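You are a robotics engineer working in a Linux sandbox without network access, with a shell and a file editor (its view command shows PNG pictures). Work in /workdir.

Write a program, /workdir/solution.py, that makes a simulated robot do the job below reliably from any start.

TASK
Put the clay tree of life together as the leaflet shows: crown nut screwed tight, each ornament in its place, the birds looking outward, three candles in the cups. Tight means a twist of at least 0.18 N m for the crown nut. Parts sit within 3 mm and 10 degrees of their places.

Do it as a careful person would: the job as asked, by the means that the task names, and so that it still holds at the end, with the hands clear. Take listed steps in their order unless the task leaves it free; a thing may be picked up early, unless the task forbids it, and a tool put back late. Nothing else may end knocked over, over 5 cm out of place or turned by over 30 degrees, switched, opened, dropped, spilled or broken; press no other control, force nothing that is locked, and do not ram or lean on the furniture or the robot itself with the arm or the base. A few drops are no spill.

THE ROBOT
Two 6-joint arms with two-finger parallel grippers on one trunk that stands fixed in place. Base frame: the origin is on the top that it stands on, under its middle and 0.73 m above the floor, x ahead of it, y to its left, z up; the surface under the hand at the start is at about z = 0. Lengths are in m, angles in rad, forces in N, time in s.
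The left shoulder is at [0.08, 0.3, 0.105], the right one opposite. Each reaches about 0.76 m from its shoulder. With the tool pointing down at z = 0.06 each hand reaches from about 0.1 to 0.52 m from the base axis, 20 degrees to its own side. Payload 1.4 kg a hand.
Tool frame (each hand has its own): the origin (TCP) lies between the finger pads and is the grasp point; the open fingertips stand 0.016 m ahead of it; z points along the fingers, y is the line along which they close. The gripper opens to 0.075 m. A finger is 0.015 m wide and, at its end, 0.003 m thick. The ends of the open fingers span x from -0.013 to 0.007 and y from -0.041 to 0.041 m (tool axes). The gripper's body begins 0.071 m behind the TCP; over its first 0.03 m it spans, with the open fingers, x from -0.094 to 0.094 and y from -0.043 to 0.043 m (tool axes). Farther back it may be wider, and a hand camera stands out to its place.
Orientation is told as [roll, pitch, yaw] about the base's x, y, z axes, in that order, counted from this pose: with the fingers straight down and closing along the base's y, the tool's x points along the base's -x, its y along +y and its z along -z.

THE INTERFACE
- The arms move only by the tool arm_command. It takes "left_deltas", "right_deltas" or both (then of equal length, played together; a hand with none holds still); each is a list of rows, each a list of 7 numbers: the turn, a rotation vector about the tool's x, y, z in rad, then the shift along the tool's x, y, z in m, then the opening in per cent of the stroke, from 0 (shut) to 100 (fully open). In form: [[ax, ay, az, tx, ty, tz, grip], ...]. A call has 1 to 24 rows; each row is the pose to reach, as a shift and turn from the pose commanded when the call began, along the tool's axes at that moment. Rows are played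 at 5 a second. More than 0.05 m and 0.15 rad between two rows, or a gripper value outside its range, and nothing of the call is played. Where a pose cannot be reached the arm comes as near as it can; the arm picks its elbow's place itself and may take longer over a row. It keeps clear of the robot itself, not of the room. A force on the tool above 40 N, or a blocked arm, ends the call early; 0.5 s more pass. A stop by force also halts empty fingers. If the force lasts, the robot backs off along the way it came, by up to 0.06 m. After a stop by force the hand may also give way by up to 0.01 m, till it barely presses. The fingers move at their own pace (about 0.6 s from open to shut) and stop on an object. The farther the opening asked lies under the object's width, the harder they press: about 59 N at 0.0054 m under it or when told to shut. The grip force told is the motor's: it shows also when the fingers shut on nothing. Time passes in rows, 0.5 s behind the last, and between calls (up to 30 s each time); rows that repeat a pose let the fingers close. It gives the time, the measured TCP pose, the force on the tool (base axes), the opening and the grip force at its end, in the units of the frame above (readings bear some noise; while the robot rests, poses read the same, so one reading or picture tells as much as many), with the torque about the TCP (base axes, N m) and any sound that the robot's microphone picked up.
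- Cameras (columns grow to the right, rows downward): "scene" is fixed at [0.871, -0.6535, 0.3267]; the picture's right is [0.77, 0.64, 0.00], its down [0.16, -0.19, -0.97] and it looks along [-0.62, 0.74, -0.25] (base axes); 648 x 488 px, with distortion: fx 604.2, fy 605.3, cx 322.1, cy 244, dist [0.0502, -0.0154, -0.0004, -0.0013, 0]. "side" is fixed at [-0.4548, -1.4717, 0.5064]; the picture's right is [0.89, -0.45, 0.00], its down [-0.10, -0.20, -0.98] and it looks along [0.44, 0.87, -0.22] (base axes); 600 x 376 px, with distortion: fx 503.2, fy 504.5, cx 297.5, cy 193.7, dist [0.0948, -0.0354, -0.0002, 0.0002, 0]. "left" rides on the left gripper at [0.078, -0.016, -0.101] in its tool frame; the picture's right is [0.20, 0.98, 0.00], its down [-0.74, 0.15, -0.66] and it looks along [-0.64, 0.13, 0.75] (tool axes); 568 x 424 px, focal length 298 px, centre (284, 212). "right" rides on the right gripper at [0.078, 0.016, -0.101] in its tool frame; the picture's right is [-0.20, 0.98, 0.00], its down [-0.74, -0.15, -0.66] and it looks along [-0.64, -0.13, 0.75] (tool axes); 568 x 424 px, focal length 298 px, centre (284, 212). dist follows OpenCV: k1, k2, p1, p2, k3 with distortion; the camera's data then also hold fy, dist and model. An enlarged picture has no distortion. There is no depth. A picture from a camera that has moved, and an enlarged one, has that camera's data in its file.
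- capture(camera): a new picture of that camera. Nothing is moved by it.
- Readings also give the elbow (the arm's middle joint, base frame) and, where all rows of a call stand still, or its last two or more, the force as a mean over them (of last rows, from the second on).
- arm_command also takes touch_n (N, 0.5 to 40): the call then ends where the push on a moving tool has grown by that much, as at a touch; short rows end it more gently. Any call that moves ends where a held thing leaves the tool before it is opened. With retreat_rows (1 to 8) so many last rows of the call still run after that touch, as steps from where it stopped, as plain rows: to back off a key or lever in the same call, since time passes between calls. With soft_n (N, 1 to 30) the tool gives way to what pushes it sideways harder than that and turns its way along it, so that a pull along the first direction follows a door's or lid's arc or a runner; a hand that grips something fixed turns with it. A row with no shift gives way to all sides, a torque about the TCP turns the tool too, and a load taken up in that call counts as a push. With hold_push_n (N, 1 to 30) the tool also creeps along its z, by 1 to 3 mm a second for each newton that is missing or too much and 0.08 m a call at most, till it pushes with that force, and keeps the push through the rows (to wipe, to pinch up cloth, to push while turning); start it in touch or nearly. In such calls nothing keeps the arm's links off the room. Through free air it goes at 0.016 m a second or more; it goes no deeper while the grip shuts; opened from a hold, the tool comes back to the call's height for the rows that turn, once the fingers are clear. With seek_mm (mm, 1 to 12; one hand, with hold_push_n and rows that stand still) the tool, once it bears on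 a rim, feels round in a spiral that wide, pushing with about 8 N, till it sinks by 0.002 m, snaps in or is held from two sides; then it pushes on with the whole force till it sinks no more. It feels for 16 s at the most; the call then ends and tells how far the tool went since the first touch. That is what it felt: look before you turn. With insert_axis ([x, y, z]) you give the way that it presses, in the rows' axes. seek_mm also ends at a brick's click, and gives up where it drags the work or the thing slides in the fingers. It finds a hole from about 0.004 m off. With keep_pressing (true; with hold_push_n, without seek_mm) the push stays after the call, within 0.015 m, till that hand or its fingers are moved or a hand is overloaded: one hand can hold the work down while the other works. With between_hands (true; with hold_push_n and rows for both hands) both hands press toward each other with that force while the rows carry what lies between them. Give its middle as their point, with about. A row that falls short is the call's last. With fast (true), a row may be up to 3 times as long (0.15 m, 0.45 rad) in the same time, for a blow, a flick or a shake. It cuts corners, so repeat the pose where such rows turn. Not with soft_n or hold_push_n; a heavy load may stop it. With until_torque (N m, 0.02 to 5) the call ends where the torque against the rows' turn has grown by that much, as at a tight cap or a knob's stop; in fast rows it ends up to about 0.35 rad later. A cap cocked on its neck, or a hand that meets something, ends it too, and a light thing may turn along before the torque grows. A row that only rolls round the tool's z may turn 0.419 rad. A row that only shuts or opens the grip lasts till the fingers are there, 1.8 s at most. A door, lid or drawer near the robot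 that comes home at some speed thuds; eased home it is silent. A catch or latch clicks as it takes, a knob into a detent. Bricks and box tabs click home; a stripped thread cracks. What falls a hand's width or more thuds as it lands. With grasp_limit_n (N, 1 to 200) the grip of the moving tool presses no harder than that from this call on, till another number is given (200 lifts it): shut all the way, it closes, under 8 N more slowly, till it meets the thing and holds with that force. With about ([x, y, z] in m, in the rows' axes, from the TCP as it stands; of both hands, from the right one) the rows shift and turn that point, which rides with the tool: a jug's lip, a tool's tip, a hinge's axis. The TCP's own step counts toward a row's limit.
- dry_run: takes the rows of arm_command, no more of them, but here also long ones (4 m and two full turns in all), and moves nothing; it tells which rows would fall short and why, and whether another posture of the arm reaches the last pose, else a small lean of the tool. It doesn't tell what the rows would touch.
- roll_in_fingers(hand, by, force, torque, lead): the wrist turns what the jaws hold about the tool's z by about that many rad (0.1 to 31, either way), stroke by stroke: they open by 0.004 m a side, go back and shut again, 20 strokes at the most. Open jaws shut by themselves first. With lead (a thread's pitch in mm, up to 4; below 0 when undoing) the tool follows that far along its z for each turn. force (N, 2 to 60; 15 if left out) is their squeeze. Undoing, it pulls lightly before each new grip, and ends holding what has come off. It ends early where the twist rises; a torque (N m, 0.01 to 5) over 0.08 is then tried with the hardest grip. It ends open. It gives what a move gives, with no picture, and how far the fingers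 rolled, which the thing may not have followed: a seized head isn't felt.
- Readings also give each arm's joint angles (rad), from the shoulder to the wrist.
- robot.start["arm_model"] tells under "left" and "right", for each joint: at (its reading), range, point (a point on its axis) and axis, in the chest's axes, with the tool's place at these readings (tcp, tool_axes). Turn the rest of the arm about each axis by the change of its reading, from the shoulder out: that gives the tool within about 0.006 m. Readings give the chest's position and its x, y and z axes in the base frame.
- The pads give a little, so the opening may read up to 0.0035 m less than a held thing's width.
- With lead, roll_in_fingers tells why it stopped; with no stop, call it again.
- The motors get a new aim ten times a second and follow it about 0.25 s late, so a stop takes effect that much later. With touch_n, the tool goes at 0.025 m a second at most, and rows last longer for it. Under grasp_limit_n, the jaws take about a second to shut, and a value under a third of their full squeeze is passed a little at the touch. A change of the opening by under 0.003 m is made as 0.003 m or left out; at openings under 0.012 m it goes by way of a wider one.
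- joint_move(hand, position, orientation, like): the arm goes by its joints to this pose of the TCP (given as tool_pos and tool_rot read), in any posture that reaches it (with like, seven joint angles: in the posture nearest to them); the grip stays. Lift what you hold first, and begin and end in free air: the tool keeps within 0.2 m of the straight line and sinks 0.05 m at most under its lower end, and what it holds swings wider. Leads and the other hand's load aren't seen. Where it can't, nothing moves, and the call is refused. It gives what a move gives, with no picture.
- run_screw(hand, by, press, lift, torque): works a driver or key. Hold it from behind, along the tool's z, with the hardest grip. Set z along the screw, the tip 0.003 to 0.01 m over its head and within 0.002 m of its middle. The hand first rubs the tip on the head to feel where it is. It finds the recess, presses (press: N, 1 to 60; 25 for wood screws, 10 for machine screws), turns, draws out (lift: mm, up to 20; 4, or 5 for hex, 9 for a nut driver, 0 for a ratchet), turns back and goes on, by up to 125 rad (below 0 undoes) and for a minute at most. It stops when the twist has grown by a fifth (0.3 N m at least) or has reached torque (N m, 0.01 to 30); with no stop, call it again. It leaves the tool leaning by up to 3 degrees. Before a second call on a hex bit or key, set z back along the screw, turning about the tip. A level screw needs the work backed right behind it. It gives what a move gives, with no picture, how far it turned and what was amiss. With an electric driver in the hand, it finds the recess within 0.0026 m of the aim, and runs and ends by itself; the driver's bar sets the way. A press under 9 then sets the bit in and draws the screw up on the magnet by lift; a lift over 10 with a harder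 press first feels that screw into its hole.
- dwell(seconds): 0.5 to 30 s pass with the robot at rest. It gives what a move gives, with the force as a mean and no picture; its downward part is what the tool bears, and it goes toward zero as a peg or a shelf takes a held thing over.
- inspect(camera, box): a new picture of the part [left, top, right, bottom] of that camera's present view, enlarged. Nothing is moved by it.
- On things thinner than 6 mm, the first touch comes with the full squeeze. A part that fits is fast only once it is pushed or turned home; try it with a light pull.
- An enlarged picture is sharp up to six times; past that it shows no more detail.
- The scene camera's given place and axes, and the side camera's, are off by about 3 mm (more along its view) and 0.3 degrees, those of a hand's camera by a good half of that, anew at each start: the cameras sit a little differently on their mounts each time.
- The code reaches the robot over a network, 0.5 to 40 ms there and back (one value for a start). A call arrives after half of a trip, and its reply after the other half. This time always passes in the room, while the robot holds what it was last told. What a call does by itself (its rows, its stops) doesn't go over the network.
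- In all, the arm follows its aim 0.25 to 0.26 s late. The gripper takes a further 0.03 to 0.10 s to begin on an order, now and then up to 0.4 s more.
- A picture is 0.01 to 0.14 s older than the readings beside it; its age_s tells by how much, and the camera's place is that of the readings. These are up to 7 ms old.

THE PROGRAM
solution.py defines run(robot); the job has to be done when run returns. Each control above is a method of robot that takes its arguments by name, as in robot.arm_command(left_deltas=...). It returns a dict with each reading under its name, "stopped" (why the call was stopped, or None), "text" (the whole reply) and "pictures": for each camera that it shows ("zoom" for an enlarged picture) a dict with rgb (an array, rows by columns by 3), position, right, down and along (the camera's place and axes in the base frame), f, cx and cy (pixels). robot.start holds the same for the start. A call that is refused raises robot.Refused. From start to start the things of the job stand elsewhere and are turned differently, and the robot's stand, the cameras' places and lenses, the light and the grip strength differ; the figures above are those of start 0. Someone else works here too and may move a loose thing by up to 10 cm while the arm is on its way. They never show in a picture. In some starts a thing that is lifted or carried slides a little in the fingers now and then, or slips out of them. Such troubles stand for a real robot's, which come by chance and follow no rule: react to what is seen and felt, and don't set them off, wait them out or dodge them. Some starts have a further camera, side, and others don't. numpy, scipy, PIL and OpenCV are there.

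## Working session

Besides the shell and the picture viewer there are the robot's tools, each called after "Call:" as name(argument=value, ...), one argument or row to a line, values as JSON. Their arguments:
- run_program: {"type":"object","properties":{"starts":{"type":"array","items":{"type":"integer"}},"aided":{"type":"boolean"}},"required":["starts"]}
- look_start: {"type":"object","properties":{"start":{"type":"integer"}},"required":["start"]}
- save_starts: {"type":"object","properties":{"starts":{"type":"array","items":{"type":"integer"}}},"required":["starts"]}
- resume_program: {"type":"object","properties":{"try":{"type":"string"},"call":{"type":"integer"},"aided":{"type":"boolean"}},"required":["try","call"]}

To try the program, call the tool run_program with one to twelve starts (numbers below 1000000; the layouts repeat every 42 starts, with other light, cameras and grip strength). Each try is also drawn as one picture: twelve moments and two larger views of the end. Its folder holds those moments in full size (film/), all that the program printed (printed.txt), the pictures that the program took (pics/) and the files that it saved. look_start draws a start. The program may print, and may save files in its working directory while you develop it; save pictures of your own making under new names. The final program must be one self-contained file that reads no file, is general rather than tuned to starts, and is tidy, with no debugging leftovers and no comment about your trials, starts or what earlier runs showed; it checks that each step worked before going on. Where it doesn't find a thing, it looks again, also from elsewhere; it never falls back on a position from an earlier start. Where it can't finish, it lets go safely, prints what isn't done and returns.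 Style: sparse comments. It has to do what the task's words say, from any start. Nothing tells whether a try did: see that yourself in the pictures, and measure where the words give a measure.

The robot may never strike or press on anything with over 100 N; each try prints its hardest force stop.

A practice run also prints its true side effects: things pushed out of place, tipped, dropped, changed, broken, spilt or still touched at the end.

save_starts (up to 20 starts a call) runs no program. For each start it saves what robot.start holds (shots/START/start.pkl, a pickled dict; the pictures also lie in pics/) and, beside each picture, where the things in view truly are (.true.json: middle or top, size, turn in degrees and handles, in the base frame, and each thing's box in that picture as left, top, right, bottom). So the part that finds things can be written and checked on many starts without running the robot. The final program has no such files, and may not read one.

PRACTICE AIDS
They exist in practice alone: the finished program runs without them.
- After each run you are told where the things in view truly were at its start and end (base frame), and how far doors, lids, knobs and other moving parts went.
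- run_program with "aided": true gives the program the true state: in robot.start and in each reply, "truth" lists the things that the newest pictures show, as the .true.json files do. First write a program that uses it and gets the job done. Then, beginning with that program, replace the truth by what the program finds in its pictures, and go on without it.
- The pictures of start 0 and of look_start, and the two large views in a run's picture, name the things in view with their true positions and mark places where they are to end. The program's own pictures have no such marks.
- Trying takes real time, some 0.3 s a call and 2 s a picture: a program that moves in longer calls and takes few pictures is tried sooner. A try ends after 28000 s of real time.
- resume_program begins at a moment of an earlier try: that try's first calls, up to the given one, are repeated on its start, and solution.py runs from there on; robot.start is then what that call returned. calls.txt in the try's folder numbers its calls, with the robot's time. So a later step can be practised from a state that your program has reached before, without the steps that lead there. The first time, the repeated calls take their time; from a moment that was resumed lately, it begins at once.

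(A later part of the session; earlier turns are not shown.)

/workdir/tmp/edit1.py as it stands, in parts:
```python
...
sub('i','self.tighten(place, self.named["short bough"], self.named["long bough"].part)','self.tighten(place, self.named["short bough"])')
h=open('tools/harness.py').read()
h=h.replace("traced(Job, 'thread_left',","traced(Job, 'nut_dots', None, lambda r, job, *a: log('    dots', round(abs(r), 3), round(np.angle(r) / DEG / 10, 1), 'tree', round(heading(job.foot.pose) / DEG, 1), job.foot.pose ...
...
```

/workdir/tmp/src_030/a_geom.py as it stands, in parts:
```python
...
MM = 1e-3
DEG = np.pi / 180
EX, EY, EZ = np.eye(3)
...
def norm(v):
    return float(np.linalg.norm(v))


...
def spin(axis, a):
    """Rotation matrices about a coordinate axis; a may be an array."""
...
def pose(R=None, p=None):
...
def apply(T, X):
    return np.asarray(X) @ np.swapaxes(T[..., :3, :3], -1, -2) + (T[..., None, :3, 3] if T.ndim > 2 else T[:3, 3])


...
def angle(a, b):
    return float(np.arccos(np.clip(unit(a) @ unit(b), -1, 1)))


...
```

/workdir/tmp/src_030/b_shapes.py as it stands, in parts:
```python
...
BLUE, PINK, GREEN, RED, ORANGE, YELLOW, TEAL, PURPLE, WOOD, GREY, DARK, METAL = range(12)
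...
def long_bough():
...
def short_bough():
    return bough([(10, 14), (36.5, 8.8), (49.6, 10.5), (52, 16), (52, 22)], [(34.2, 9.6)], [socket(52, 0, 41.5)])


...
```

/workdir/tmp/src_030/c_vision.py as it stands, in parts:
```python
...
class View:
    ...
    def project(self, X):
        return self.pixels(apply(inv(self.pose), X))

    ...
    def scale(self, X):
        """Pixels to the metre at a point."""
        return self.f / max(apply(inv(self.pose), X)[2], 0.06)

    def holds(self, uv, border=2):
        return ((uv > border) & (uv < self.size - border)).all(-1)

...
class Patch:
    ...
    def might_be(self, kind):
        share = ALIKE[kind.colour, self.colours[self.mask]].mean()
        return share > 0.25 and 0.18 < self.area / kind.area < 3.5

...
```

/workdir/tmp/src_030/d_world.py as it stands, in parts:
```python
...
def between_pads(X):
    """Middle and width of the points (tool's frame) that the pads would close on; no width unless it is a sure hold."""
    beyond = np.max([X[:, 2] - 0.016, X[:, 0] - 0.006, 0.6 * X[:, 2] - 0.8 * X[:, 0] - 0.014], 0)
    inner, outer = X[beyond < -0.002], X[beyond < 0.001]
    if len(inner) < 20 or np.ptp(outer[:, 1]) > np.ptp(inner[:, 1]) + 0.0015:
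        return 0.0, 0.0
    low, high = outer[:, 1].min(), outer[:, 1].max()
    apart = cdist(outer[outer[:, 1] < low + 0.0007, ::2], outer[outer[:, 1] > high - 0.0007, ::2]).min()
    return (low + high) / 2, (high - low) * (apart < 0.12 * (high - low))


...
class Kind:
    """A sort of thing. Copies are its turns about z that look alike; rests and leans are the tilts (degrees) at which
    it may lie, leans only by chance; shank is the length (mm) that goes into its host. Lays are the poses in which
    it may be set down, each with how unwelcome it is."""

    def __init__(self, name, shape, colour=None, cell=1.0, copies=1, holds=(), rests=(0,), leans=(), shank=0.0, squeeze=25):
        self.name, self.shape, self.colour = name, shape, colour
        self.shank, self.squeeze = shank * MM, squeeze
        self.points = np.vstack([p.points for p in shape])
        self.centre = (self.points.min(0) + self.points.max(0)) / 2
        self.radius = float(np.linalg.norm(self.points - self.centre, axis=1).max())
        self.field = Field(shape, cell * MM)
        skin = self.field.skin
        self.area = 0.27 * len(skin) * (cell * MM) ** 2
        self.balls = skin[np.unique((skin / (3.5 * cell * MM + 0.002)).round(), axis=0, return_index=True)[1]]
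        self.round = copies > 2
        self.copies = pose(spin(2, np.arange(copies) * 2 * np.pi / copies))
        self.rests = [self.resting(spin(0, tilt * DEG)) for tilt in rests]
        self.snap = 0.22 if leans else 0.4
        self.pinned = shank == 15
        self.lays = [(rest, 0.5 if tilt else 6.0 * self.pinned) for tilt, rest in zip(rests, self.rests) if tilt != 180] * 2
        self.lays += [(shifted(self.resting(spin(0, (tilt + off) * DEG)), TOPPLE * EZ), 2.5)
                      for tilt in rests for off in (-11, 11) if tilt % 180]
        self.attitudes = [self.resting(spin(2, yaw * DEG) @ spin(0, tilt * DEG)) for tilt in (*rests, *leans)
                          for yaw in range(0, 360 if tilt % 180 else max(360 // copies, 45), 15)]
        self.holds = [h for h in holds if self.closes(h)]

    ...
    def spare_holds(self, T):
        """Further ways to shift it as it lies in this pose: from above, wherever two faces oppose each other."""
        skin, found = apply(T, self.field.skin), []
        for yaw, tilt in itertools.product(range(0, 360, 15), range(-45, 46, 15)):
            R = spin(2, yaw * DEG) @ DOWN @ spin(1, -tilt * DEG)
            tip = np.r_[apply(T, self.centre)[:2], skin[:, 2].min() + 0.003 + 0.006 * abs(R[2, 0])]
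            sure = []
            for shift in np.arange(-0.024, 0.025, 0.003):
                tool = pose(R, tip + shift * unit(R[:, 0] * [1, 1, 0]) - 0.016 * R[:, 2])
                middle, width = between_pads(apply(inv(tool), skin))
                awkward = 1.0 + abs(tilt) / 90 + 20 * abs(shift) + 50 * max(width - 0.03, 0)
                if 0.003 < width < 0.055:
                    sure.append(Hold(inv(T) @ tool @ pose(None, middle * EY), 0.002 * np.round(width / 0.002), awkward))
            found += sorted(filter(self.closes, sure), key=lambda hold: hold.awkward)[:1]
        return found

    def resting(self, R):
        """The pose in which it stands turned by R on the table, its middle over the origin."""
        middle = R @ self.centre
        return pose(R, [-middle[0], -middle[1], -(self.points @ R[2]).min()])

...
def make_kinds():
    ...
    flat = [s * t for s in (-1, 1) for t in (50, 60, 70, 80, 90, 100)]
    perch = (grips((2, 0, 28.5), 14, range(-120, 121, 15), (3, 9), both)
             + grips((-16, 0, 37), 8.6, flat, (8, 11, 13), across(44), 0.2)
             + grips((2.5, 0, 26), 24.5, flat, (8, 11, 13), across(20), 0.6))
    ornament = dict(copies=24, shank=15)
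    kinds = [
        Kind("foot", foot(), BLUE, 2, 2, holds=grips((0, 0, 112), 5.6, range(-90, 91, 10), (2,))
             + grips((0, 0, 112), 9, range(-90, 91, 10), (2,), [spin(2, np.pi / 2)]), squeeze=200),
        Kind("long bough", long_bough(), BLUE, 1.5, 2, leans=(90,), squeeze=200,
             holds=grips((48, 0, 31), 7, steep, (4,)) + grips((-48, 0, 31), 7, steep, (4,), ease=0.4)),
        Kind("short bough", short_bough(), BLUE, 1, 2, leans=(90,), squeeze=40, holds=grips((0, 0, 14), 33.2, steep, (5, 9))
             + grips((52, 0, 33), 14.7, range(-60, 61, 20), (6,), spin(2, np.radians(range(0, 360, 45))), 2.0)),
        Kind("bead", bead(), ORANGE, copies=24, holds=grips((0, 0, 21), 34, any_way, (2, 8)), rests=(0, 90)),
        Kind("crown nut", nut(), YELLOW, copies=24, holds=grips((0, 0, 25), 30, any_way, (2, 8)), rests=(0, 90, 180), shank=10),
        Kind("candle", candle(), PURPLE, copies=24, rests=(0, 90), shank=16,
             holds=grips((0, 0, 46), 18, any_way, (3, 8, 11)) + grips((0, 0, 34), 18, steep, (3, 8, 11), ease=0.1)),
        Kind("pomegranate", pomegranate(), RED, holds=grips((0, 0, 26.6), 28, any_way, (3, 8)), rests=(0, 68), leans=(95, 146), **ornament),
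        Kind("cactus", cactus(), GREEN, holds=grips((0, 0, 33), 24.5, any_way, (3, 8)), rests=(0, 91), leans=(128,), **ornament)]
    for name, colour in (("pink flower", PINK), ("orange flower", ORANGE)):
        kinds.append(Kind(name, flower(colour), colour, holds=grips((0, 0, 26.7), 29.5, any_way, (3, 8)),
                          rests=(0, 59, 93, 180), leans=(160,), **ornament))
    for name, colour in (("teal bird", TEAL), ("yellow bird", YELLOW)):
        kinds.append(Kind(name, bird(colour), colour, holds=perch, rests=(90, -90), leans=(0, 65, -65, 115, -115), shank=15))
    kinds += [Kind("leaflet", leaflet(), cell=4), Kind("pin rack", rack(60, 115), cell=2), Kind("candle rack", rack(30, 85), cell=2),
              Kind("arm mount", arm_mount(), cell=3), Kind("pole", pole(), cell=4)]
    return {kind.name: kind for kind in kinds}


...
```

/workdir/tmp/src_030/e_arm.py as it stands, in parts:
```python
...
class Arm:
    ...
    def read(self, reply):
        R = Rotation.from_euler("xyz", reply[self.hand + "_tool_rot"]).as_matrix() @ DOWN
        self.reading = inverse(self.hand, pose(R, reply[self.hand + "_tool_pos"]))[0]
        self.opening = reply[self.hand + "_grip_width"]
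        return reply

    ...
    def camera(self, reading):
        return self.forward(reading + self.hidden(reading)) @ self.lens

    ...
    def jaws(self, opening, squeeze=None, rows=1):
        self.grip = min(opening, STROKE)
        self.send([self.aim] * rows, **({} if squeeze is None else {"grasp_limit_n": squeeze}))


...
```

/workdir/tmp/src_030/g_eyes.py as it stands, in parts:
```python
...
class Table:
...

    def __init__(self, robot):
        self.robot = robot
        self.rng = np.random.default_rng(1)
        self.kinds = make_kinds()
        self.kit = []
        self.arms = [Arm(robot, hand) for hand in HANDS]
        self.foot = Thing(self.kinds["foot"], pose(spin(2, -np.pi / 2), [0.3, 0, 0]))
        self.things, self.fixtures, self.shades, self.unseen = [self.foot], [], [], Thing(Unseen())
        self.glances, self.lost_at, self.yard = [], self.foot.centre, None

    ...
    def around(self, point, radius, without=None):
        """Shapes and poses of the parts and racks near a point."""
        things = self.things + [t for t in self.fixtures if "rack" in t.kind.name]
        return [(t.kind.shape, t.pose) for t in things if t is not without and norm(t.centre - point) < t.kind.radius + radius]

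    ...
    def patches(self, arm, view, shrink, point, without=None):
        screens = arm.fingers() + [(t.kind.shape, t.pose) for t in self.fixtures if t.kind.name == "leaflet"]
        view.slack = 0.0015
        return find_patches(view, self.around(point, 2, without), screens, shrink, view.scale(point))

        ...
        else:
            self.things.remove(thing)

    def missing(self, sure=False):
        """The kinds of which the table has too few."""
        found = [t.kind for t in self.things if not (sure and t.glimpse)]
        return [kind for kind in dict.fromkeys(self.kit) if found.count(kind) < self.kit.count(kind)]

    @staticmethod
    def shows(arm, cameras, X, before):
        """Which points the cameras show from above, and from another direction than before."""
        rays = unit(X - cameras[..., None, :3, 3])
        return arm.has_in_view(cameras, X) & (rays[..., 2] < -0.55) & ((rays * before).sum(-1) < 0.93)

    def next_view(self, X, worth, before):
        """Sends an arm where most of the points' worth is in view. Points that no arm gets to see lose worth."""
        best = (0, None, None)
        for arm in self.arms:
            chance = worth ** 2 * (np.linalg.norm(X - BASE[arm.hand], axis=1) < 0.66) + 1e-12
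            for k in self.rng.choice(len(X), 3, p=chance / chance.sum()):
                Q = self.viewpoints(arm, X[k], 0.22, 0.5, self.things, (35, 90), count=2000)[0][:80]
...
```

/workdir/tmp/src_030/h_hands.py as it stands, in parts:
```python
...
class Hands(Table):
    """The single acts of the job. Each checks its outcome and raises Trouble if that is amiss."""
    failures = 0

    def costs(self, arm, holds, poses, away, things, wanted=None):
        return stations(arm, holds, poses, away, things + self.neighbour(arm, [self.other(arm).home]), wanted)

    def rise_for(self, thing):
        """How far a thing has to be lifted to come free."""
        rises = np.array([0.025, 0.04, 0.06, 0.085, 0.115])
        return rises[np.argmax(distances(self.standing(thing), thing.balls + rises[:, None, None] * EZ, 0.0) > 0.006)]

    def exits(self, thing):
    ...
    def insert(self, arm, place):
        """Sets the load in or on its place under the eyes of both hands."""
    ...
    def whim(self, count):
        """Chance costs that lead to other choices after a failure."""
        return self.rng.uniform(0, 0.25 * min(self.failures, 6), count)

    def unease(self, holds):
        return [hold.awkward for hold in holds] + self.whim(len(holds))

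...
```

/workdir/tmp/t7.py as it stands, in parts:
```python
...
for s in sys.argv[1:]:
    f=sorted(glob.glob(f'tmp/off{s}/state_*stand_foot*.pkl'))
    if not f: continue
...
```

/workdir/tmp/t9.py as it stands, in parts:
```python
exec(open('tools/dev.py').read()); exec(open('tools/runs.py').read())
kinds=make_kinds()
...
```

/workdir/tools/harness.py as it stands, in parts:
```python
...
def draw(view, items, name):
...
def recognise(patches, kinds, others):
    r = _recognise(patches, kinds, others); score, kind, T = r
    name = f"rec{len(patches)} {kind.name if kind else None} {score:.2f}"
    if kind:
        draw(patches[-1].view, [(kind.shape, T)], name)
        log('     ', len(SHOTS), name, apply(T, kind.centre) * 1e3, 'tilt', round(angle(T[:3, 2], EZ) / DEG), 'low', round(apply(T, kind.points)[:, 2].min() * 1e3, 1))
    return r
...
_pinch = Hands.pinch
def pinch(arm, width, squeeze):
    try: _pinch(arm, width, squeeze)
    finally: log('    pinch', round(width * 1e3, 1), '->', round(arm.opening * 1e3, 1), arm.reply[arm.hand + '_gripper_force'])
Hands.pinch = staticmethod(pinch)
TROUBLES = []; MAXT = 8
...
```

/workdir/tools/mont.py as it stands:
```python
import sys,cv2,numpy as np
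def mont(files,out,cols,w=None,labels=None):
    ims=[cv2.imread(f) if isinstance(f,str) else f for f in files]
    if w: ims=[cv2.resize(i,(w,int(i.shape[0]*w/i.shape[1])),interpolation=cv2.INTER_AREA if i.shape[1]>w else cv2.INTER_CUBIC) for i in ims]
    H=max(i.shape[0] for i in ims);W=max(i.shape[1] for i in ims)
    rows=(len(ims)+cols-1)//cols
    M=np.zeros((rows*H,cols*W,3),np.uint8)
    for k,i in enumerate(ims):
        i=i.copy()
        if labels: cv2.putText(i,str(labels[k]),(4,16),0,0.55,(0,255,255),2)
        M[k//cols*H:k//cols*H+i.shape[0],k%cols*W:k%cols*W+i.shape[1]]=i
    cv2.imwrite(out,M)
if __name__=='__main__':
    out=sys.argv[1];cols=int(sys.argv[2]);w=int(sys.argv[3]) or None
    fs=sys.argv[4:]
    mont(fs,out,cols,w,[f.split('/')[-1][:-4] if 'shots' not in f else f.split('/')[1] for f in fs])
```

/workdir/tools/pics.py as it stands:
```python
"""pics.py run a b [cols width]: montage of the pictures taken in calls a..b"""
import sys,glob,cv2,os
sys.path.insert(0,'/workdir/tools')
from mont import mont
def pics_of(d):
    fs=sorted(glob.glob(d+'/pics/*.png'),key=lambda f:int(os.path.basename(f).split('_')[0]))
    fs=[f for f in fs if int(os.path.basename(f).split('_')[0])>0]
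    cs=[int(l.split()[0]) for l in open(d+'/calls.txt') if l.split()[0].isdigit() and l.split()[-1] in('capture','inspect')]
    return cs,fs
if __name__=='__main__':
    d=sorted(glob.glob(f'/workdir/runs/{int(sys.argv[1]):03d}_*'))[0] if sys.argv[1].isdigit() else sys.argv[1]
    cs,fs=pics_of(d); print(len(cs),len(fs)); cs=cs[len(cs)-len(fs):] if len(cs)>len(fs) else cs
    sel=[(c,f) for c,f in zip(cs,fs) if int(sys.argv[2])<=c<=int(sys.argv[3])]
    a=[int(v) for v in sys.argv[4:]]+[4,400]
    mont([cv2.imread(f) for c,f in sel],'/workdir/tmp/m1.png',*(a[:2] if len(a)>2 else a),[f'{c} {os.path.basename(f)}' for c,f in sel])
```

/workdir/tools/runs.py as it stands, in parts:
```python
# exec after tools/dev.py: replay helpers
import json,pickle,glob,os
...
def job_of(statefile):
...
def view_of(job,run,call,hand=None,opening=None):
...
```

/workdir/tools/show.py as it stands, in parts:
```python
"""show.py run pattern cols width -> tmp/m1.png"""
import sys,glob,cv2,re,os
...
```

```bash
cd /workdir && python - <<'EOF'
import sys
sys.path.insert(0,'tools'); from ed import sub
sub('d','''    """A sort of thing. Copies are its turns about z that look alike; rests and leans are the tilts (degrees) at which
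    it may lie, leans only by chance; shank is the length (mm) that goes into its host. Lays are the poses in which
    it may be set down, each with how unwelcome it is."""

    def __init__(self, name, shape, colour=None, cell=1.0, copies=1, holds=(), rests=(0,), leans=(), shank=0.0, squeeze=25):
''','''    """A sort of thing. Copies are its turns about z that look alike; rests and leans are the tilts (degrees) at which
    it may lie, leans only by chance and at any of the rolls about its z; shank is the length (mm) that goes into its host.
    Lays are the poses in which it may be set down, each with how unwelcome it is."""

    def __init__(self, name, shape, colour=None, cell=1.0, copies=1, holds=(), rests=(0,), leans=(), rolls=(0,), shank=0, squeeze=25):
''')
sub('d','''        self.attitudes = [self.resting(spin(2, yaw * DEG) @ spin(0, tilt * DEG)) for tilt in (*rests, *leans)
                          for yaw in range(0, 360 if tilt % 180 else max(360 // copies, 45), 15)]
''','''        self.attitudes = [self.resting(spin(2, yaw * DEG) @ spin(0, tilt * DEG) @ spin(2, roll * DEG)) for tilt in (*rests, *leans)
                          for roll in (rolls if tilt in leans and tilt % 180 else [0])
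                          for yaw in range(0, 360 if tilt % 180 else max(360 // copies, 45), 15)]
''')
sub('d','''rests=(90, -90), leans=(0, 65, -65, 115, -115), shank=15))''','''rests=(90, -90), shank=15,
                          leans=(0, 65, 117, 180), rolls=range(0, 360, 30)))''')
sub('d','''Kind("long bough", long_bough(), BLUE, 1.5, 2, leans=(90,), squeeze=200,''','''Kind("long bough", long_bough(), BLUE, 1.5, 2, leans=(92, 180), squeeze=200,''')
sub('d','''Kind("short bough", short_bough(), BLUE, 1, 2, leans=(90,), squeeze=40,''','''Kind("short bough", short_bough(), BLUE, 1, 2, leans=(60, 90, 117, 180), squeeze=40,''')
sub('d','''rests=(0, 68), leans=(95, 146), **ornament)''','''rests=(0, 68), leans=(95, 121, 146, 180), **ornament)''')
sub('d','''rests=(0, 91), leans=(128,), **ornament)''','''rests=(0, 91), leans=(65, 128, 180), **ornament)''')
sub('d','''rests=(0, 59, 93, 180), leans=(160,), **ornament)''','''rests=(0, 59, 93, 180), leans=(125, 160), **ornament)''')
sub('d','''    """Middle and width of the points (tool's frame) that the pads would close on; no width unless it is a sure hold."""''',
'''    """Middle and width of the points (tool's frame) that the pads would close on, and how easily they would slide out."""''')
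sub('d','''        return 0.0, 0.0
    low, high = outer[:, 1].min(), outer[:, 1].max()
    apart = cdist(outer[outer[:, 1] < low + 0.0007, ::2], outer[outer[:, 1] > high - 0.0007, ::2]).min()
    return (low + high) / 2, (high - low) * (apart < 0.12 * (high - low))
''','''        return 0.0, 0.0, np.inf
    low, high = outer[:, 1].min(), outer[:, 1].max()
    one, other = outer[outer[:, 1] < low + 0.0012, ::2], outer[outer[:, 1] > high - 0.0012, ::2]
    skew = norm(one.mean(0) - other.mean(0)) / (high - low + MM)
    return (low + high) / 2, high - low, 40 * skew ** 2 + 20 / min(len(one), len(other))
''')
sub('d','''                middle, width = between_pads(apply(inv(tool), skin))
                awkward = 1.0 + abs(tilt) / 90 + 20 * abs(shift) + 50 * max(width - 0.03, 0)
                if 0.003 < width < 0.055:
''','''                middle, width, slippery = between_pads(apply(inv(tool), skin))
                awkward = 0.6 + slippery + abs(tilt) / 90 + 20 * abs(shift) + 50 * max(width - 0.03, 0)
                if 0.003 < width < 0.055 and slippery < 3:
''')
sub('h','''    @staticmethod
    def pinch(arm, width, squeeze):
        arm.jaws(0, squeeze)
        if not max(width - 0.006, 0.001) < arm.opening < width + 0.006:
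''','''    def pinch(self, arm, width, squeeze):
        arm.jaws(0, squeeze)
        if not max(width - 0.006, 0.001) < arm.opening < width + 0.006:
            self.missed[width] += 1
''')
sub('h','''    failures = 0

''','''
    def __init__(self, robot):
        super().__init__(robot)
        self.failures, self.missed = 0, Counter()

''')
sub('h','''        return [hold.awkward for hold in holds] + self.whim(len(holds))''','''        return [hold.awkward + self.missed[hold.width] for hold in holds] + self.whim(len(holds))''')
s=open('tools/harness.py').read()
s=s.replace('''def pinch(arm, width, squeeze):
    try: _pinch(arm, width, squeeze)''','''def pinch(self, arm, width, squeeze):
    try: _pinch(self, arm, width, squeeze)''').replace("Hands.pinch = staticmethod(pinch)","Hands.pinch = pinch")
open('tools/harness.py','w').write(s)
EOF
cat > tmp/t10.py <<'EOF'
exec(open('tools/dev.py').read()); exec(open('tools/runs.py').read())
import time
run,name,at,c0,c1=sys.argv[1],sys.argv[2],np.array(eval(sys.argv[3])),int(sys.argv[4]),int(sys.argv[5])
job=job_of(sorted(glob.glob(run+'/state_*stand_foot*'))[0]); kind=job.kinds[name]
job.things=[t for t in job.things if t.kind is not kind]
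cs,fs=pics_of(run); cs=cs[len(cs)-len(fs):]
prev=None; ims=[]
for c,f in zip(cs,fs):
    if not(c0<=c<=c1) or 'zoom' not in f: continue
    v=view_of(job,run,c,opening=0.075)
    if not v.holds(v.project(at[None]),60)[0] or v.scale(at)<2500: continue
    arm=job.arms[min((0,1),key=lambda k:norm(job.arms[k].camera(job.arms[k].reading)[:3,3]-v.pose[:3,3]))]
    ps=[p for p in job.patches(arm,v,4,at) if p.might_be(kind) and norm(p.point-at)<0.035]
    if not ps: continue
    others=job.around(at,0.2)
    for pp in ([ps[0]],)+(([prev,ps[0]],) if prev else ()):
        t0=time.time(); s,k,T=recognise(pp,[kind],others); u=T[2,:3]
        print(c,len(pp),round(s,2),apply(T,k.centre)*1e3,'tilt',round(angle(u,EZ)/DEG),'az',round(np.arctan2(u[1],u[0])/DEG),'low',round(apply(T,k.points)[:,2].min()*1e3,1),round(time.time()-t0,1),'s')
    ims.append(draw(v,[(kind.shape,T)])); prev=ps[0]
    if len(ims)==8: break
cv2.imwrite('tmp/m1.png',np.vstack([np.hstack([cv2.resize(i,(380,284)) for i in (ims+[0*ims[0]]*8)[r*4:r*4+4]]) for r in range(2)]))
EOF
python tmp/t10.py runs/030_start58 "teal bird" "[0.32,0.072,0.015]" 30 197; cp tmp/m1.png tmp/m2.png;  python tmp/t10.py runs/030_start74 "yellow bird" "[0.425,-0.012,0.015]" 30 247
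```

```text
61 1 0.73 [318.84  72.35  14.58] tilt 65 az -179 low -0.3 0.5 s
66 1 0.8 [318.71  72.08  14.84] tilt 65 az 179 low -0.2 0.5 s
66 2 0.77 [319.49  72.44  13.1 ] tilt 65 az 180 low -2.0 1.0 s
71 1 0.8 [318.57  71.95  14.94] tilt 65 az 179 low -0.1 0.5 s
71 2 0.81 [318.58  71.87  15.28] tilt 65 az 179 low 0.2 1.0 s
101 1 0.69 [319.48  71.35  14.55] tilt 62 az -177 low 1.1 0.5 s
101 2 0.77 [319.22  71.98  12.87] tilt 66 az 180 low -2.2 1.0 s
103 1 0.72 [318.73  71.03  14.66] tilt 63 az -178 low 0.5 0.5 s
103 2 0.75 [324.84  74.56   6.42] tilt 63 az -177 low -7.4 0.9 s
112 1 0.8 [317.95  72.41  14.09] tilt 66 az -180 low -1.1 0.5 s
112 2 0.78 [319.02  71.59  11.8 ] tilt 66 az -180 low -3.3 0.9 s
113 1 0.81 [318.02  72.25  14.04] tilt 66 az -180 low -1.1 0.5 s
113 2 0.83 [318.66  70.95  10.42] tilt 66 az 180 low -4.7 0.9 s
116 1 0.83 [318.26  71.95  14.06] tilt 64 az -180 low -0.5 0.5 s
116 2 0.84 [318.35  71.46  11.07] tilt 66 az -180 low -4.0 0.9 s
62 1 0.87 [423.94 -14.83  14.46] tilt 65 az -179 low -0.5 0.5 s
81 1 0.81 [421.79 -13.08  12.37] tilt 66 az 179 low -2.8 0.5 s
81 2 0.84 [423.44 -14.78  12.09] tilt 65 az -179 low -3.0 0.9 s
85 1 0.82 [420.71 -10.11  14.81] tilt 66 az -180 low -0.4 0.5 s
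85 2 0.82 [421.6  -12.65  12.83] tilt 66 az 180 low -2.4 0.9 s
104 1 0.81 [424.19 -12.32  14.33] tilt 65 az 179 low -0.6 0.5 s
104 2 0.81 [423.33 -12.92  12.13] tilt 66 az 180 low -3.0 0.9 s
105 1 0.82 [424.07 -12.33  14.33] tilt 65 az 179 low -0.5 0.5 s
105 2 0.83 [424.69 -11.56  11.55] tilt 65 az 179 low -3.3 1.0 s
108 1 0.81 [423.07 -13.91  14.62] tilt 66 az -180 low -0.5 0.5 s
108 2 0.82 [424.09 -13.43  12.51] tilt 65 az 180 low -2.6 1.0 s
109 1 0.81 [422.66 -13.6   14.76] tilt 65 az 180 low -0.3 0.5 s
109 2 0.82 [423.36 -14.27  13.62] tilt 66 az 180 low -1.5 0.9 s
112 1 0.87 [425.95 -12.69  14.37] tilt 66 az -180 low -0.9 0.5 s
112 2 0.84 [425.19 -13.72  12.42] tilt 66 az -180 low -2.8 0.9 s
```

```bash
cd /workdir && wc -l src/*.py && ls runs | tail -12 && grep -h "RESULT\|HITS" tmp/b_f1/*.txt | head -50; ps aux | grep offline | head
```

```text
   184 src/a_geom.py
   163 src/b_shapes.py
   387 src/c_vision.py
   240 src/d_world.py
   204 src/e_arm.py
   124 src/f_plan.py
   379 src/g_eyes.py
   431 src/h_hands.py
   355 src/i_job.py
  2467 total
028_start76
029_start44
029_start55
029_start76
030_start45
030_start57
030_start58
030_start63
030_start67
030_start71
030_start74
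030_start97
HITS 0 []
RESULT 0 FAIL ['back right cactus', 'long bough', 'pink flower', 'orange flower', 'bead', 'short bough', 'crown nut', 'teal bird', 'yellow bird', 'top candle', 'left candle', 'right candle'] False
HITS 0 []
RESULT 1 OK [] True
HITS 0 []
RESULT 10 OK [] True
HITS 0 []
RESULT 11 OK [] True
HITS 0 []
RESULT 12 OK [] True
HITS 0 []
RESULT 13 OK [] True
HITS 0 []
RESULT 14 OK [] True
HITS 0 []
RESULT 15 OK [] True
HITS 0 []
RESULT 16 OK [] True
HITS 0 []
RESULT 17 OK [] True
HITS 0 []
RESULT 18 OK [] True
HITS 0 []
RESULT 19 OK [] True
HITS 0 []
RESULT 2 OK [] True
HITS 0 []
RESULT 20 OK [] True
HITS 0 []
RESULT 21 OK [] True
HITS 0 []
RESULT 22 OK [] True
HITS 0 []
RESULT 23 OK [] True
HITS 0 []
RESULT 24 OK [] True
HITS 0 []
RESULT 25 OK [] True
HITS 0 []
RESULT 26 OK [] True
HITS 0 []
RESULT 27 OK [] True
HITS 0 []
RESULT 28 OK [] True
HITS 0 []
RESULT 29 OK [] True
HITS 0 []
RESULT 3 OK [] True
HITS 2 [(330.3, 'left', 'long bough', -0.0017, 57, [311.0, 42.0, 107.0], [302.0, -83.0, 82.0]), (330.5, 'left', 'long bough', -0.0017, 57, [311.0, 42.0, 107.0], [302.0, -83.0, 82.0])]
RESULT 30 OK [] True
agent     2355  0.0  0.0   7696  3240 ?        S    08:58   0:00 timeout 900 nice python tools/offline.py 31
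agent     2415  0.0  0.0   4320  2660 ?        S    09:00   0:00 grep offline
```

```bash
cd /workdir && cat src/i_job.py
```

```text
# ---------------------------------------------------------------- the job

Leg = namedtuple("Leg", "cost arm thing grasp width end")


def leaflet_steps(kinds):
    """The leaflet's steps (mm). The foot's -y is its front and its -x the left."""
    def step(name, kind, host, at, depth, yaw=0.0):
        steps.append(Place(name, kinds[kind], pose(spin(2, yaw), np.array(at) * MM), host, depth * MM))
        return steps[-1]

    steps = []
    base = step("foot", "foot", None, (0, 0, 0), 0)
    sides = (("left", -1), ("right", 1))
    for kind, row, y in (("pomegranate", "front", -41), ("cactus", "back", 41)):
        for side, s in sides:
            step(f"{row} {side} {kind}", kind, base, (36 * s, y, 21.6), 15.3)
    long = step("long bough", "long bough", base, (0, 0, 50.5), 98.5)
    for kind, (side, s) in zip(("pink flower", "orange flower"), sides):
        step(kind, kind, long, (90 * s, 0, 18.5), 15.3)
    middle = step("bead", "bead", base, (0, 0, 76.3), 72.7)
    short = step("short bough", "short bough", base, (0, 0, 112.2), 36.8)
    crown = step("crown nut", "crown nut", base, (0, 0, 144), 5)
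    for low, high in ((long, middle), (middle, short), (short, crown)):
        low.above, high.below = high, low
    for kind, (side, s) in zip(("teal bird", "yellow bird"), sides):
        step(kind, kind, short, (52 * s, 0, 26.5), 15, np.pi * (s < 0))
    step("top candle", "candle", crown, (0, 0, 18), 16)
    for side, s in sides:
        step(f"{side} candle", "candle", long, (135 * s, 0, 38), 16)
    return steps


class Job(Hands):
    """Chooses the acts, and takes stock after a trouble."""

    def __init__(self, robot):
        super().__init__(robot)
        self.steps = leaflet_steps(self.kinds)
        self.named = {place.name: place for place in self.steps}
        self.kit = [place.kind for place in self.steps]
        self.surveyed = self.stand_chosen = self.tight = self.reviewed = False
        self.turns = Counter()

    def loose(self):
        return [t for t in self.things if t.host is None and t is not self.foot]

    def ghosts(self, before=None):
        """The parts that are still to come, up to a place."""
        return [Thing(p.kind, p.pose) for p in itertools.takewhile(lambda p: p is not before, self.steps) if not p.part]

    def swept(self):
        """Where the long bough may get to when the tree turns along with the nut."""
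        place = self.named["long bough"]
        return [Thing(place.kind, swivelled(place.pose, -a * DEG)) for a in (15, 30, 45) if not self.tight]

    def free_spots(self, thing, count):
        """Random poses on the table, away from everything and from the tree to come, and how unwelcome each is."""
        kind, rng = thing.kind, self.rng
        lays, laid = map(np.array, zip(*kind.lays, (kind.resting(thing.pose[:3, :3]), 6.5)))
        pick = rng.integers(len(lays), size=20 * count)
        at = rng.uniform([0.13, -0.5, 0], [0.48, 0.5, 0], (len(pick), 3))
        spots = pose(spin(2, rng.uniform(0, 2 * np.pi, len(pick))), at) @ lays[pick]
        ghosts = [g for g in self.ghosts() + self.swept() if thing is not self.foot]
        X = apply(spots, kind.balls[::3])
        free = (distances(self.standing(thing) + ghosts, X, 0.0) > 0.032) & (beyond(self.yard, X).max(1) < 0.01)
        free = np.flatnonzero(free)[:count]
        crowd = 0.04 - distances([t for t in self.loose() if t is not thing], at[free, None], 0.05)
        return spots[free], laid[pick[free]] + 15 * crowd

    def route(self, thing, place, direct, batches, without=()):
        """The first leg of the cheapest way to a place: straight there, or to a spot from where it goes on better."""
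        kind, things = thing.kind, self.obstacles(thing, *without)
        ways, extra = place.ways()
        later = things + self.ghosts(place)
        holds = kind.holds + (kind.spare_holds(thing.pose) if batches and thing.pose[2, 2] < 0.9 else [])
        unease = self.unease(holds)
        taking = np.min([[self.costs(arm, holds, thing.pose @ kind.copies, away, things) for arm in self.arms]
                         for away in self.exits(thing)], 0)
        take = taking.min(2) + unease + self.whim((2, 1))
        put = np.array([(self.costs(arm, holds, ways, place.rise * EZ, later) + extra).min(1) for arm in self.arms])
        put += [[self.unwatched(arm, place.pose[:3, 3]) * bool(place.on)] for arm in self.arms]
        put[:, len(kind.holds):] = np.inf
        wanted = np.isfinite(np.minimum(take, put))
        totals, ends = [take + put + (0 if direct else np.inf)], [place]
        hopeless = np.isinf(take.min()) or direct and np.isinf(put.min())
        for _ in range(0 if hopeless else batches):
            spots, laid = self.free_spots(thing, 40)
            poses = (spots[:, None] @ kind.copies).reshape(-1, 4, 4)
            there = np.array([self.costs(arm, holds, poses, 0.025 * EZ, later, w) for arm, w in zip(self.arms, wanted)])
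            there = there.reshape(*take.shape, len(spots), len(kind.copies)).min(3)
            onward = (there + (put + unease)[..., None]).min((0, 1))
            onward = np.minimum(onward, 9 + 2 * there.min(1).clip(0, 2).sum(0))
            totals += list(np.moveaxis(take[..., None] + there + onward + laid + 1.0, 2, 0))
            ends += [Place("free spot", kind, spot) for spot in spots]
            if np.min(totals) < 6.5:
                break
        k, a, g = np.unravel_index(np.argmin(totals), np.shape(totals))
        return Leg(totals[k][a, g], self.arms[a], thing, kind.copies[np.argmin(taking[a, g])] @ holds[g].grasp, holds[g].width, ends[k])

    def carry(self, leg):
        self.take(leg.arm, leg.thing, leg.grasp, leg.width)
        if leg.end.on is None:
            self.set_down(leg.arm, leg.end)
            return self.seek(0.06)
        for tries_left in (2, 1, 0):
            try:
                return self.insert(leg.arm, leg.end)
            except Trouble as trouble:
                if not (leg.arm.load and tries_left) or isinstance(trouble, NoWay):
                    raise
            self.withdraw(leg.arm)
            self.find_foot()
            self.look_at_load(leg.arm)

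    def shut_in(self, thing, ghost):
        """Whether a part to come would touch a loose thing or keep the hands from it."""
        def access(things):
            return min(self.costs(arm, thing.kind.holds, thing.pose @ thing.kind.copies, 0.025 * EZ, things).min() for arm in self.arms)

        if norm(thing.centre - ghost.centre) > thing.kind.radius + ghost.kind.radius + 0.1:
            return False
        if distances([ghost], thing.balls[None], 0.0)[0] < 0.006 + 0.12 * ghost.kind.radius:
            return True
        rest = self.fixed() + [t for t in self.things if t.host or t is self.foot and t.kind is not ghost.kind]
        cost = access(rest + [ghost])
        return cost > 2.5 and cost > access(rest) + 1

    def move_aside(self, things):
        """Moves the first of the things that can be moved; tells whether there was one."""
        for thing in things:
            leg = self.route(thing, next(p for p in self.steps[::-1] if p.kind is thing.kind), False, 3)
            if np.isfinite(leg.cost):
                self.carry(leg)
                return True
        return False

    def fill(self, place):
        """Makes one move toward filling a place."""
        if not any(t.kind is place.kind for t in self.things if t.host is None):
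            self.seek(0.45)
        parts, ghost = [t for t in self.things if t.kind is place.kind and t.host is None], Thing(place.kind, place.pose)
        others = [t for t in self.loose() if t not in parts]
        if not parts:
            raise Trouble(f"no {place.kind.name} is to be found")
        if self.move_aside(t for t in others if self.shut_in(t, ghost)):
            return
        if any(distances([ghost], t.balls[None], 0.0)[0] < 0.002 for t in others):
            raise NoWay("a thing that cannot be moved is in the way")
        for batches, enough in ((0, 4.5), (4, np.inf)):
            leg = min((self.route(t, place, True, batches) for t in parts), key=lambda leg: leg.cost)
            if leg.cost < enough:
                return self.carry(leg)
        near = sorted(others, key=lambda t: min(norm(t.centre - u.centre) for u in parts + [ghost]) - t.kind.radius)[:4]
        for without in [[t] for t in near] + [near]:
            if any(np.isfinite(self.route(t, place, True, 2, without).cost) for t in parts) and self.move_aside(without):
                return
        for thing in parts:
            self.forget(thing)
        raise NoWay(f"the {place.kind.name} cannot be reached")

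    def choose_stand(self):
        """Where the foot is to stand: facing the robot, handy for both arms, with little to be cleared away."""
        grid = np.mgrid[0.18:0.42:0.012, -0.42:0.421:0.012, -120:-59:15].reshape(3, -1).T
        facing = pose(spin(2, -np.pi / 2))
        stands = np.concatenate([[self.foot.kind.like(self.foot.pose, facing)], pose(spin(2, grid[:, 2] * DEG), grid * [1, 1, 0])])
        x, y, moved = stands[:, 0, 3], stands[:, 1, 3], np.arange(len(stands)) > 0
        cost = ((x - 0.3) / 0.11) ** 4 + np.hypot(y, 0.1) / 0.08 + ((heading(stands) + np.pi / 2) / 0.7) ** 2 + moved + self.whim(len(x))
        cost += 15 * np.maximum(0.35 - cdist(stands[:, :3, 3], list(BASE.values())).min(1), 0)
        base, boughs = apply(stands, np.zeros((1, 3)) + 0.01 * EZ), apply(stands, np.outer(np.linspace(-0.14, 0.14, 9), EX) + 0.075 * EZ)
        rim = base + np.c_[disc(0, 0, 0.074, 24), np.zeros(24)]
        cost += 50 * moved * (distances(self.fixed(), rim, 0.0) < 0.012) + 50 * (distances(self.fixed(), boughs, 0.025) < 0.015)
        cost += 40 * (0.04 - distances([t for t in self.fixed() if "rack" not in t.kind.name], boughs, 0.11)).clip(0.0)
        cost += 100 * np.maximum(beyond(self.yard, np.hstack([rim, boughs])).max(1) - 0.01, 0)
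        for thing in self.loose():
            upright = thing.kind.pinned and thing.pose[2, 2] > 0.9
            local = apply(inv(stands), thing.balls[::4])
            in_way = moved & (np.linalg.norm(local[..., :2], axis=-1).min(1) < 0.095)
            for yaw, name in ((0, "long bough"), (-30, "crown nut")):
                if self.kit.index(thing.kind) > self.steps.index(self.named[name]):
                    in_way |= (np.abs(local @ spin(2, yaw * DEG))[..., :2] < [0.18, 0.045]).all(2).any(1)
            cost += (0.8 + 1.2 * upright) * in_way
        best = np.argsort(cost)[:300]
        for place in (self.named["long bough"], self.named["short bough"]):
            holds, poses = place.kind.holds, (stands[best, None] @ place.seat @ place.kind.copies).reshape(-1, 4, 4)
            put = np.min([self.costs(arm, holds, poses, place.rise * EZ, self.fixed() + [self.unseen]) for arm in self.arms], 0)
            cost[best] += 2 * (put + self.unease(holds)[:, None]).min(0).reshape(len(best), -1).min(1).clip(0, 20)
        self.steps[0].seat, self.stand_chosen = stands[best[np.argmin(cost[best])]], True

    def stand_foot(self, place):
        if not self.stand_chosen:
            self.choose_stand()
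        off = gap(self.foot.kind.like(self.foot.pose, place.pose), place.pose)
        if norm(off[3:]) > 0.015 or abs(off[2]) > 0.15:
            return self.fill(place)
        self.move(self.foot, levelled(self.foot.kind.like(self.foot.pose, place.pose), self.foot.kind.centre / 4))
        if norm(self.foot.pose[:3, 3] - self.arms[0].sightings[-1][3][:3, 3]) > 0.04:
            self.learn_both(3)
        place.part = self.foot

    def screw(self, place):
        if not self.move_aside(t for t in self.loose() if any(self.shut_in(t, ghost) for ghost in self.swept())):
            self.tighten(place)
            self.tight = True

    def straighten(self, place):
        self.turns[place] += 1
        self.face(place)

    def check(self, place, trusted=True):
        """Looks at a placed part from up to three sides. One that is not on its seat counts as loose or lost."""
        thing, tried = place.part, []
        for arm in sorted(self.arms * 2, key=lambda arm: self.rng.random())[:3]:
            self.park(self.other(arm))
            Q, rays = self.viewpoints(arm, thing.centre, 0.18, 0.45, [thing], (10, 55))
            cost = 0.3 * np.linalg.norm((Q - arm.q) * JOINT_EFFORT, axis=1) + sum(3 * rays @ ray for ray, _ in tried)
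            if len(Q) and self.visit(arm, Q[np.argmin(cost)]):
                good, fit = self.sits(self.sight([arm], place, thing, True), place)
                if good:
                    return
                tried.append((rays[np.argmin(cost)], fit))
        if tried or not trusted:
            thing.host, plain = None, [fit for _, fit in tried if fit.score > 0.55]
            if plain:
                self.move(thing, max(plain, key=lambda fit: fit.score).pose)
            else:
                self.forget(thing)
            for p in self.steps:
                if p.part and p.part.carried_by(thing):
                    p.part = None

    def review(self, _):
        """Looks the finished tree over with both hands, and more closely at what stays in doubt."""
        doubtful, middle = self.steps[1:], self.foot.centre + 0.03 * EZ
        for arm in self.arms:
            self.park(self.other(arm))
            Q, rays = self.viewpoints(arm, middle, 0.3, 0.45, self.things, (25, 55))
            cost = 0.3 * np.linalg.norm((Q - arm.q) * JOINT_EFFORT, axis=1) + 2 * np.abs(rays @ self.foot.pose[:3, 0])
            if len(Q) and self.visit(arm, Q[np.argmin(cost)]):
                view = self.look(arm, np.vstack([p.part.points for p in self.steps]), 0.01)
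                doubtful = [p for p in doubtful if not self.sits([view], p)[0]]
        for place in doubtful:
            if place.part:
                self.check(place)
        self.reviewed = self.next_task()[0] == self.review

    # ------------------------------------------------------------ after a trouble

    def withdraw(self, arm):
        """Takes an arm home, with its load if it has one, and sets its command anew."""
        if arm.load and distances(self.standing(arm.load), arm.load.balls[None], 0.0)[0] < 0.004:
            self.bear(arm, arm.load.pose, self.rise_for(arm.load))
        self.travel(arm, arm.home)
        arm.jump(arm.home)
        self.follow_up(arm, True)

    def lay_aside(self, arm):
        spots, laid = self.free_spots(arm.load, 300)
        poses = (spots[:, None] @ arm.load.kind.copies).reshape(-1, 4, 4)
        cost = self.holding_costs(arm, poses, 0.025).reshape(len(spots), -1).min(1) + laid
        self.set_down(arm, Place("free spot", arm.load.kind, spots[np.argmin(cost)]))

    def seek(self, spread):
        """Looks for what is lost: first in the places where it may have dropped in, then on the table."""
        if not self.missing():
            return
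        near = self.lost_at
        for place in self.steps[1:]:
            if place.way is not None and not place.part and place.on.part and place.kind in self.missing():
                place.part = Thing(place.kind, place.pose @ place.way)
                place.part.host = place.on.part
                self.things.append(place.part)
                self.check(place, False)
        self.shades = self.ghosts() if self.steps[0].part else []
        try:
            with self.wary(0.085):
                self.search(near, spread)
        finally:
            self.shades = []
        self.fence_in()

    def recover(self, place):
        """Frees the hands, then finds again the foot, the part last worked on and whatever is lost."""
        with self.wary(0.085):
            for arm in sorted(self.arms, key=lambda arm: arm.load is not None):
                self.withdraw(arm)
        self.find_foot()
        for arm in self.arms:
            if arm.load:
                self.lay_aside(arm)
        if place.on and place.part:
            self.check(place)
        if self.surveyed:
            self.seek(0.12)
        self.stand_chosen = False

    # ------------------------------------------------------------ the course of the work

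    def begin(self, _):
        for arm in self.arms:
            arm.jump(arm.home)
        self.survey()
        self.surveyed = True

    def next_task(self):
        if not self.surveyed:
            return self.begin, self.steps[0]
        for place in self.steps:
            if not place.part:
                return (self.fill if place.on else self.stand_foot), place
            if place is self.named["crown nut"] and not self.tight:
                return self.screw, place
            free_to_turn = self.turns[place] < 8 if place.above is None else self.turns[place] < 2 and not place.above.part
            if place.on and free_to_turn and abs(place.askew) > 4.5 * DEG:
                return self.straighten, place
        return self.review, self.steps[0]

    def work(self):
        """Works through the steps, trying other ways after a trouble, till all is done or it has been tried enough."""
        acts, troubles, shaken = Counter(), Counter(), None
        while not self.reviewed and sum(troubles.values()) < 50:
            task, place = (self.recover, shaken) if shaken else self.next_task()
            acts[place] += 1
            if acts[place] > 40 or troubles[place] > 12:
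                break
            self.failures = troubles[place]
            try:
                task(place)
                shaken = None
            except (Trouble, self.robot.Refused) as trouble:
                print(f"{place.name}: {trouble}")
                troubles[place] += 1
                shaken = place

    def finish(self):
        """Lets go of what is still held, takes the hands away and tells what is not done."""
        for arm in self.arms:
            with suppress(Trouble, self.robot.Refused):
                if arm.load:
                    self.lay_aside(arm)
            with suppress(Trouble, self.robot.Refused):
                self.park(arm)
        left = [p.name for p in self.steps if not p.part or p.on and abs(p.askew) > 10 * DEG]
        left += ["tightening the crown nut"] * (not self.tight)
        print("Not done: " + ", ".join(left) if left else "The tree of life is put together.")


def run(robot):
    job = Job(robot)
    try:
        job.work()
    finally:
        job.finish()
```

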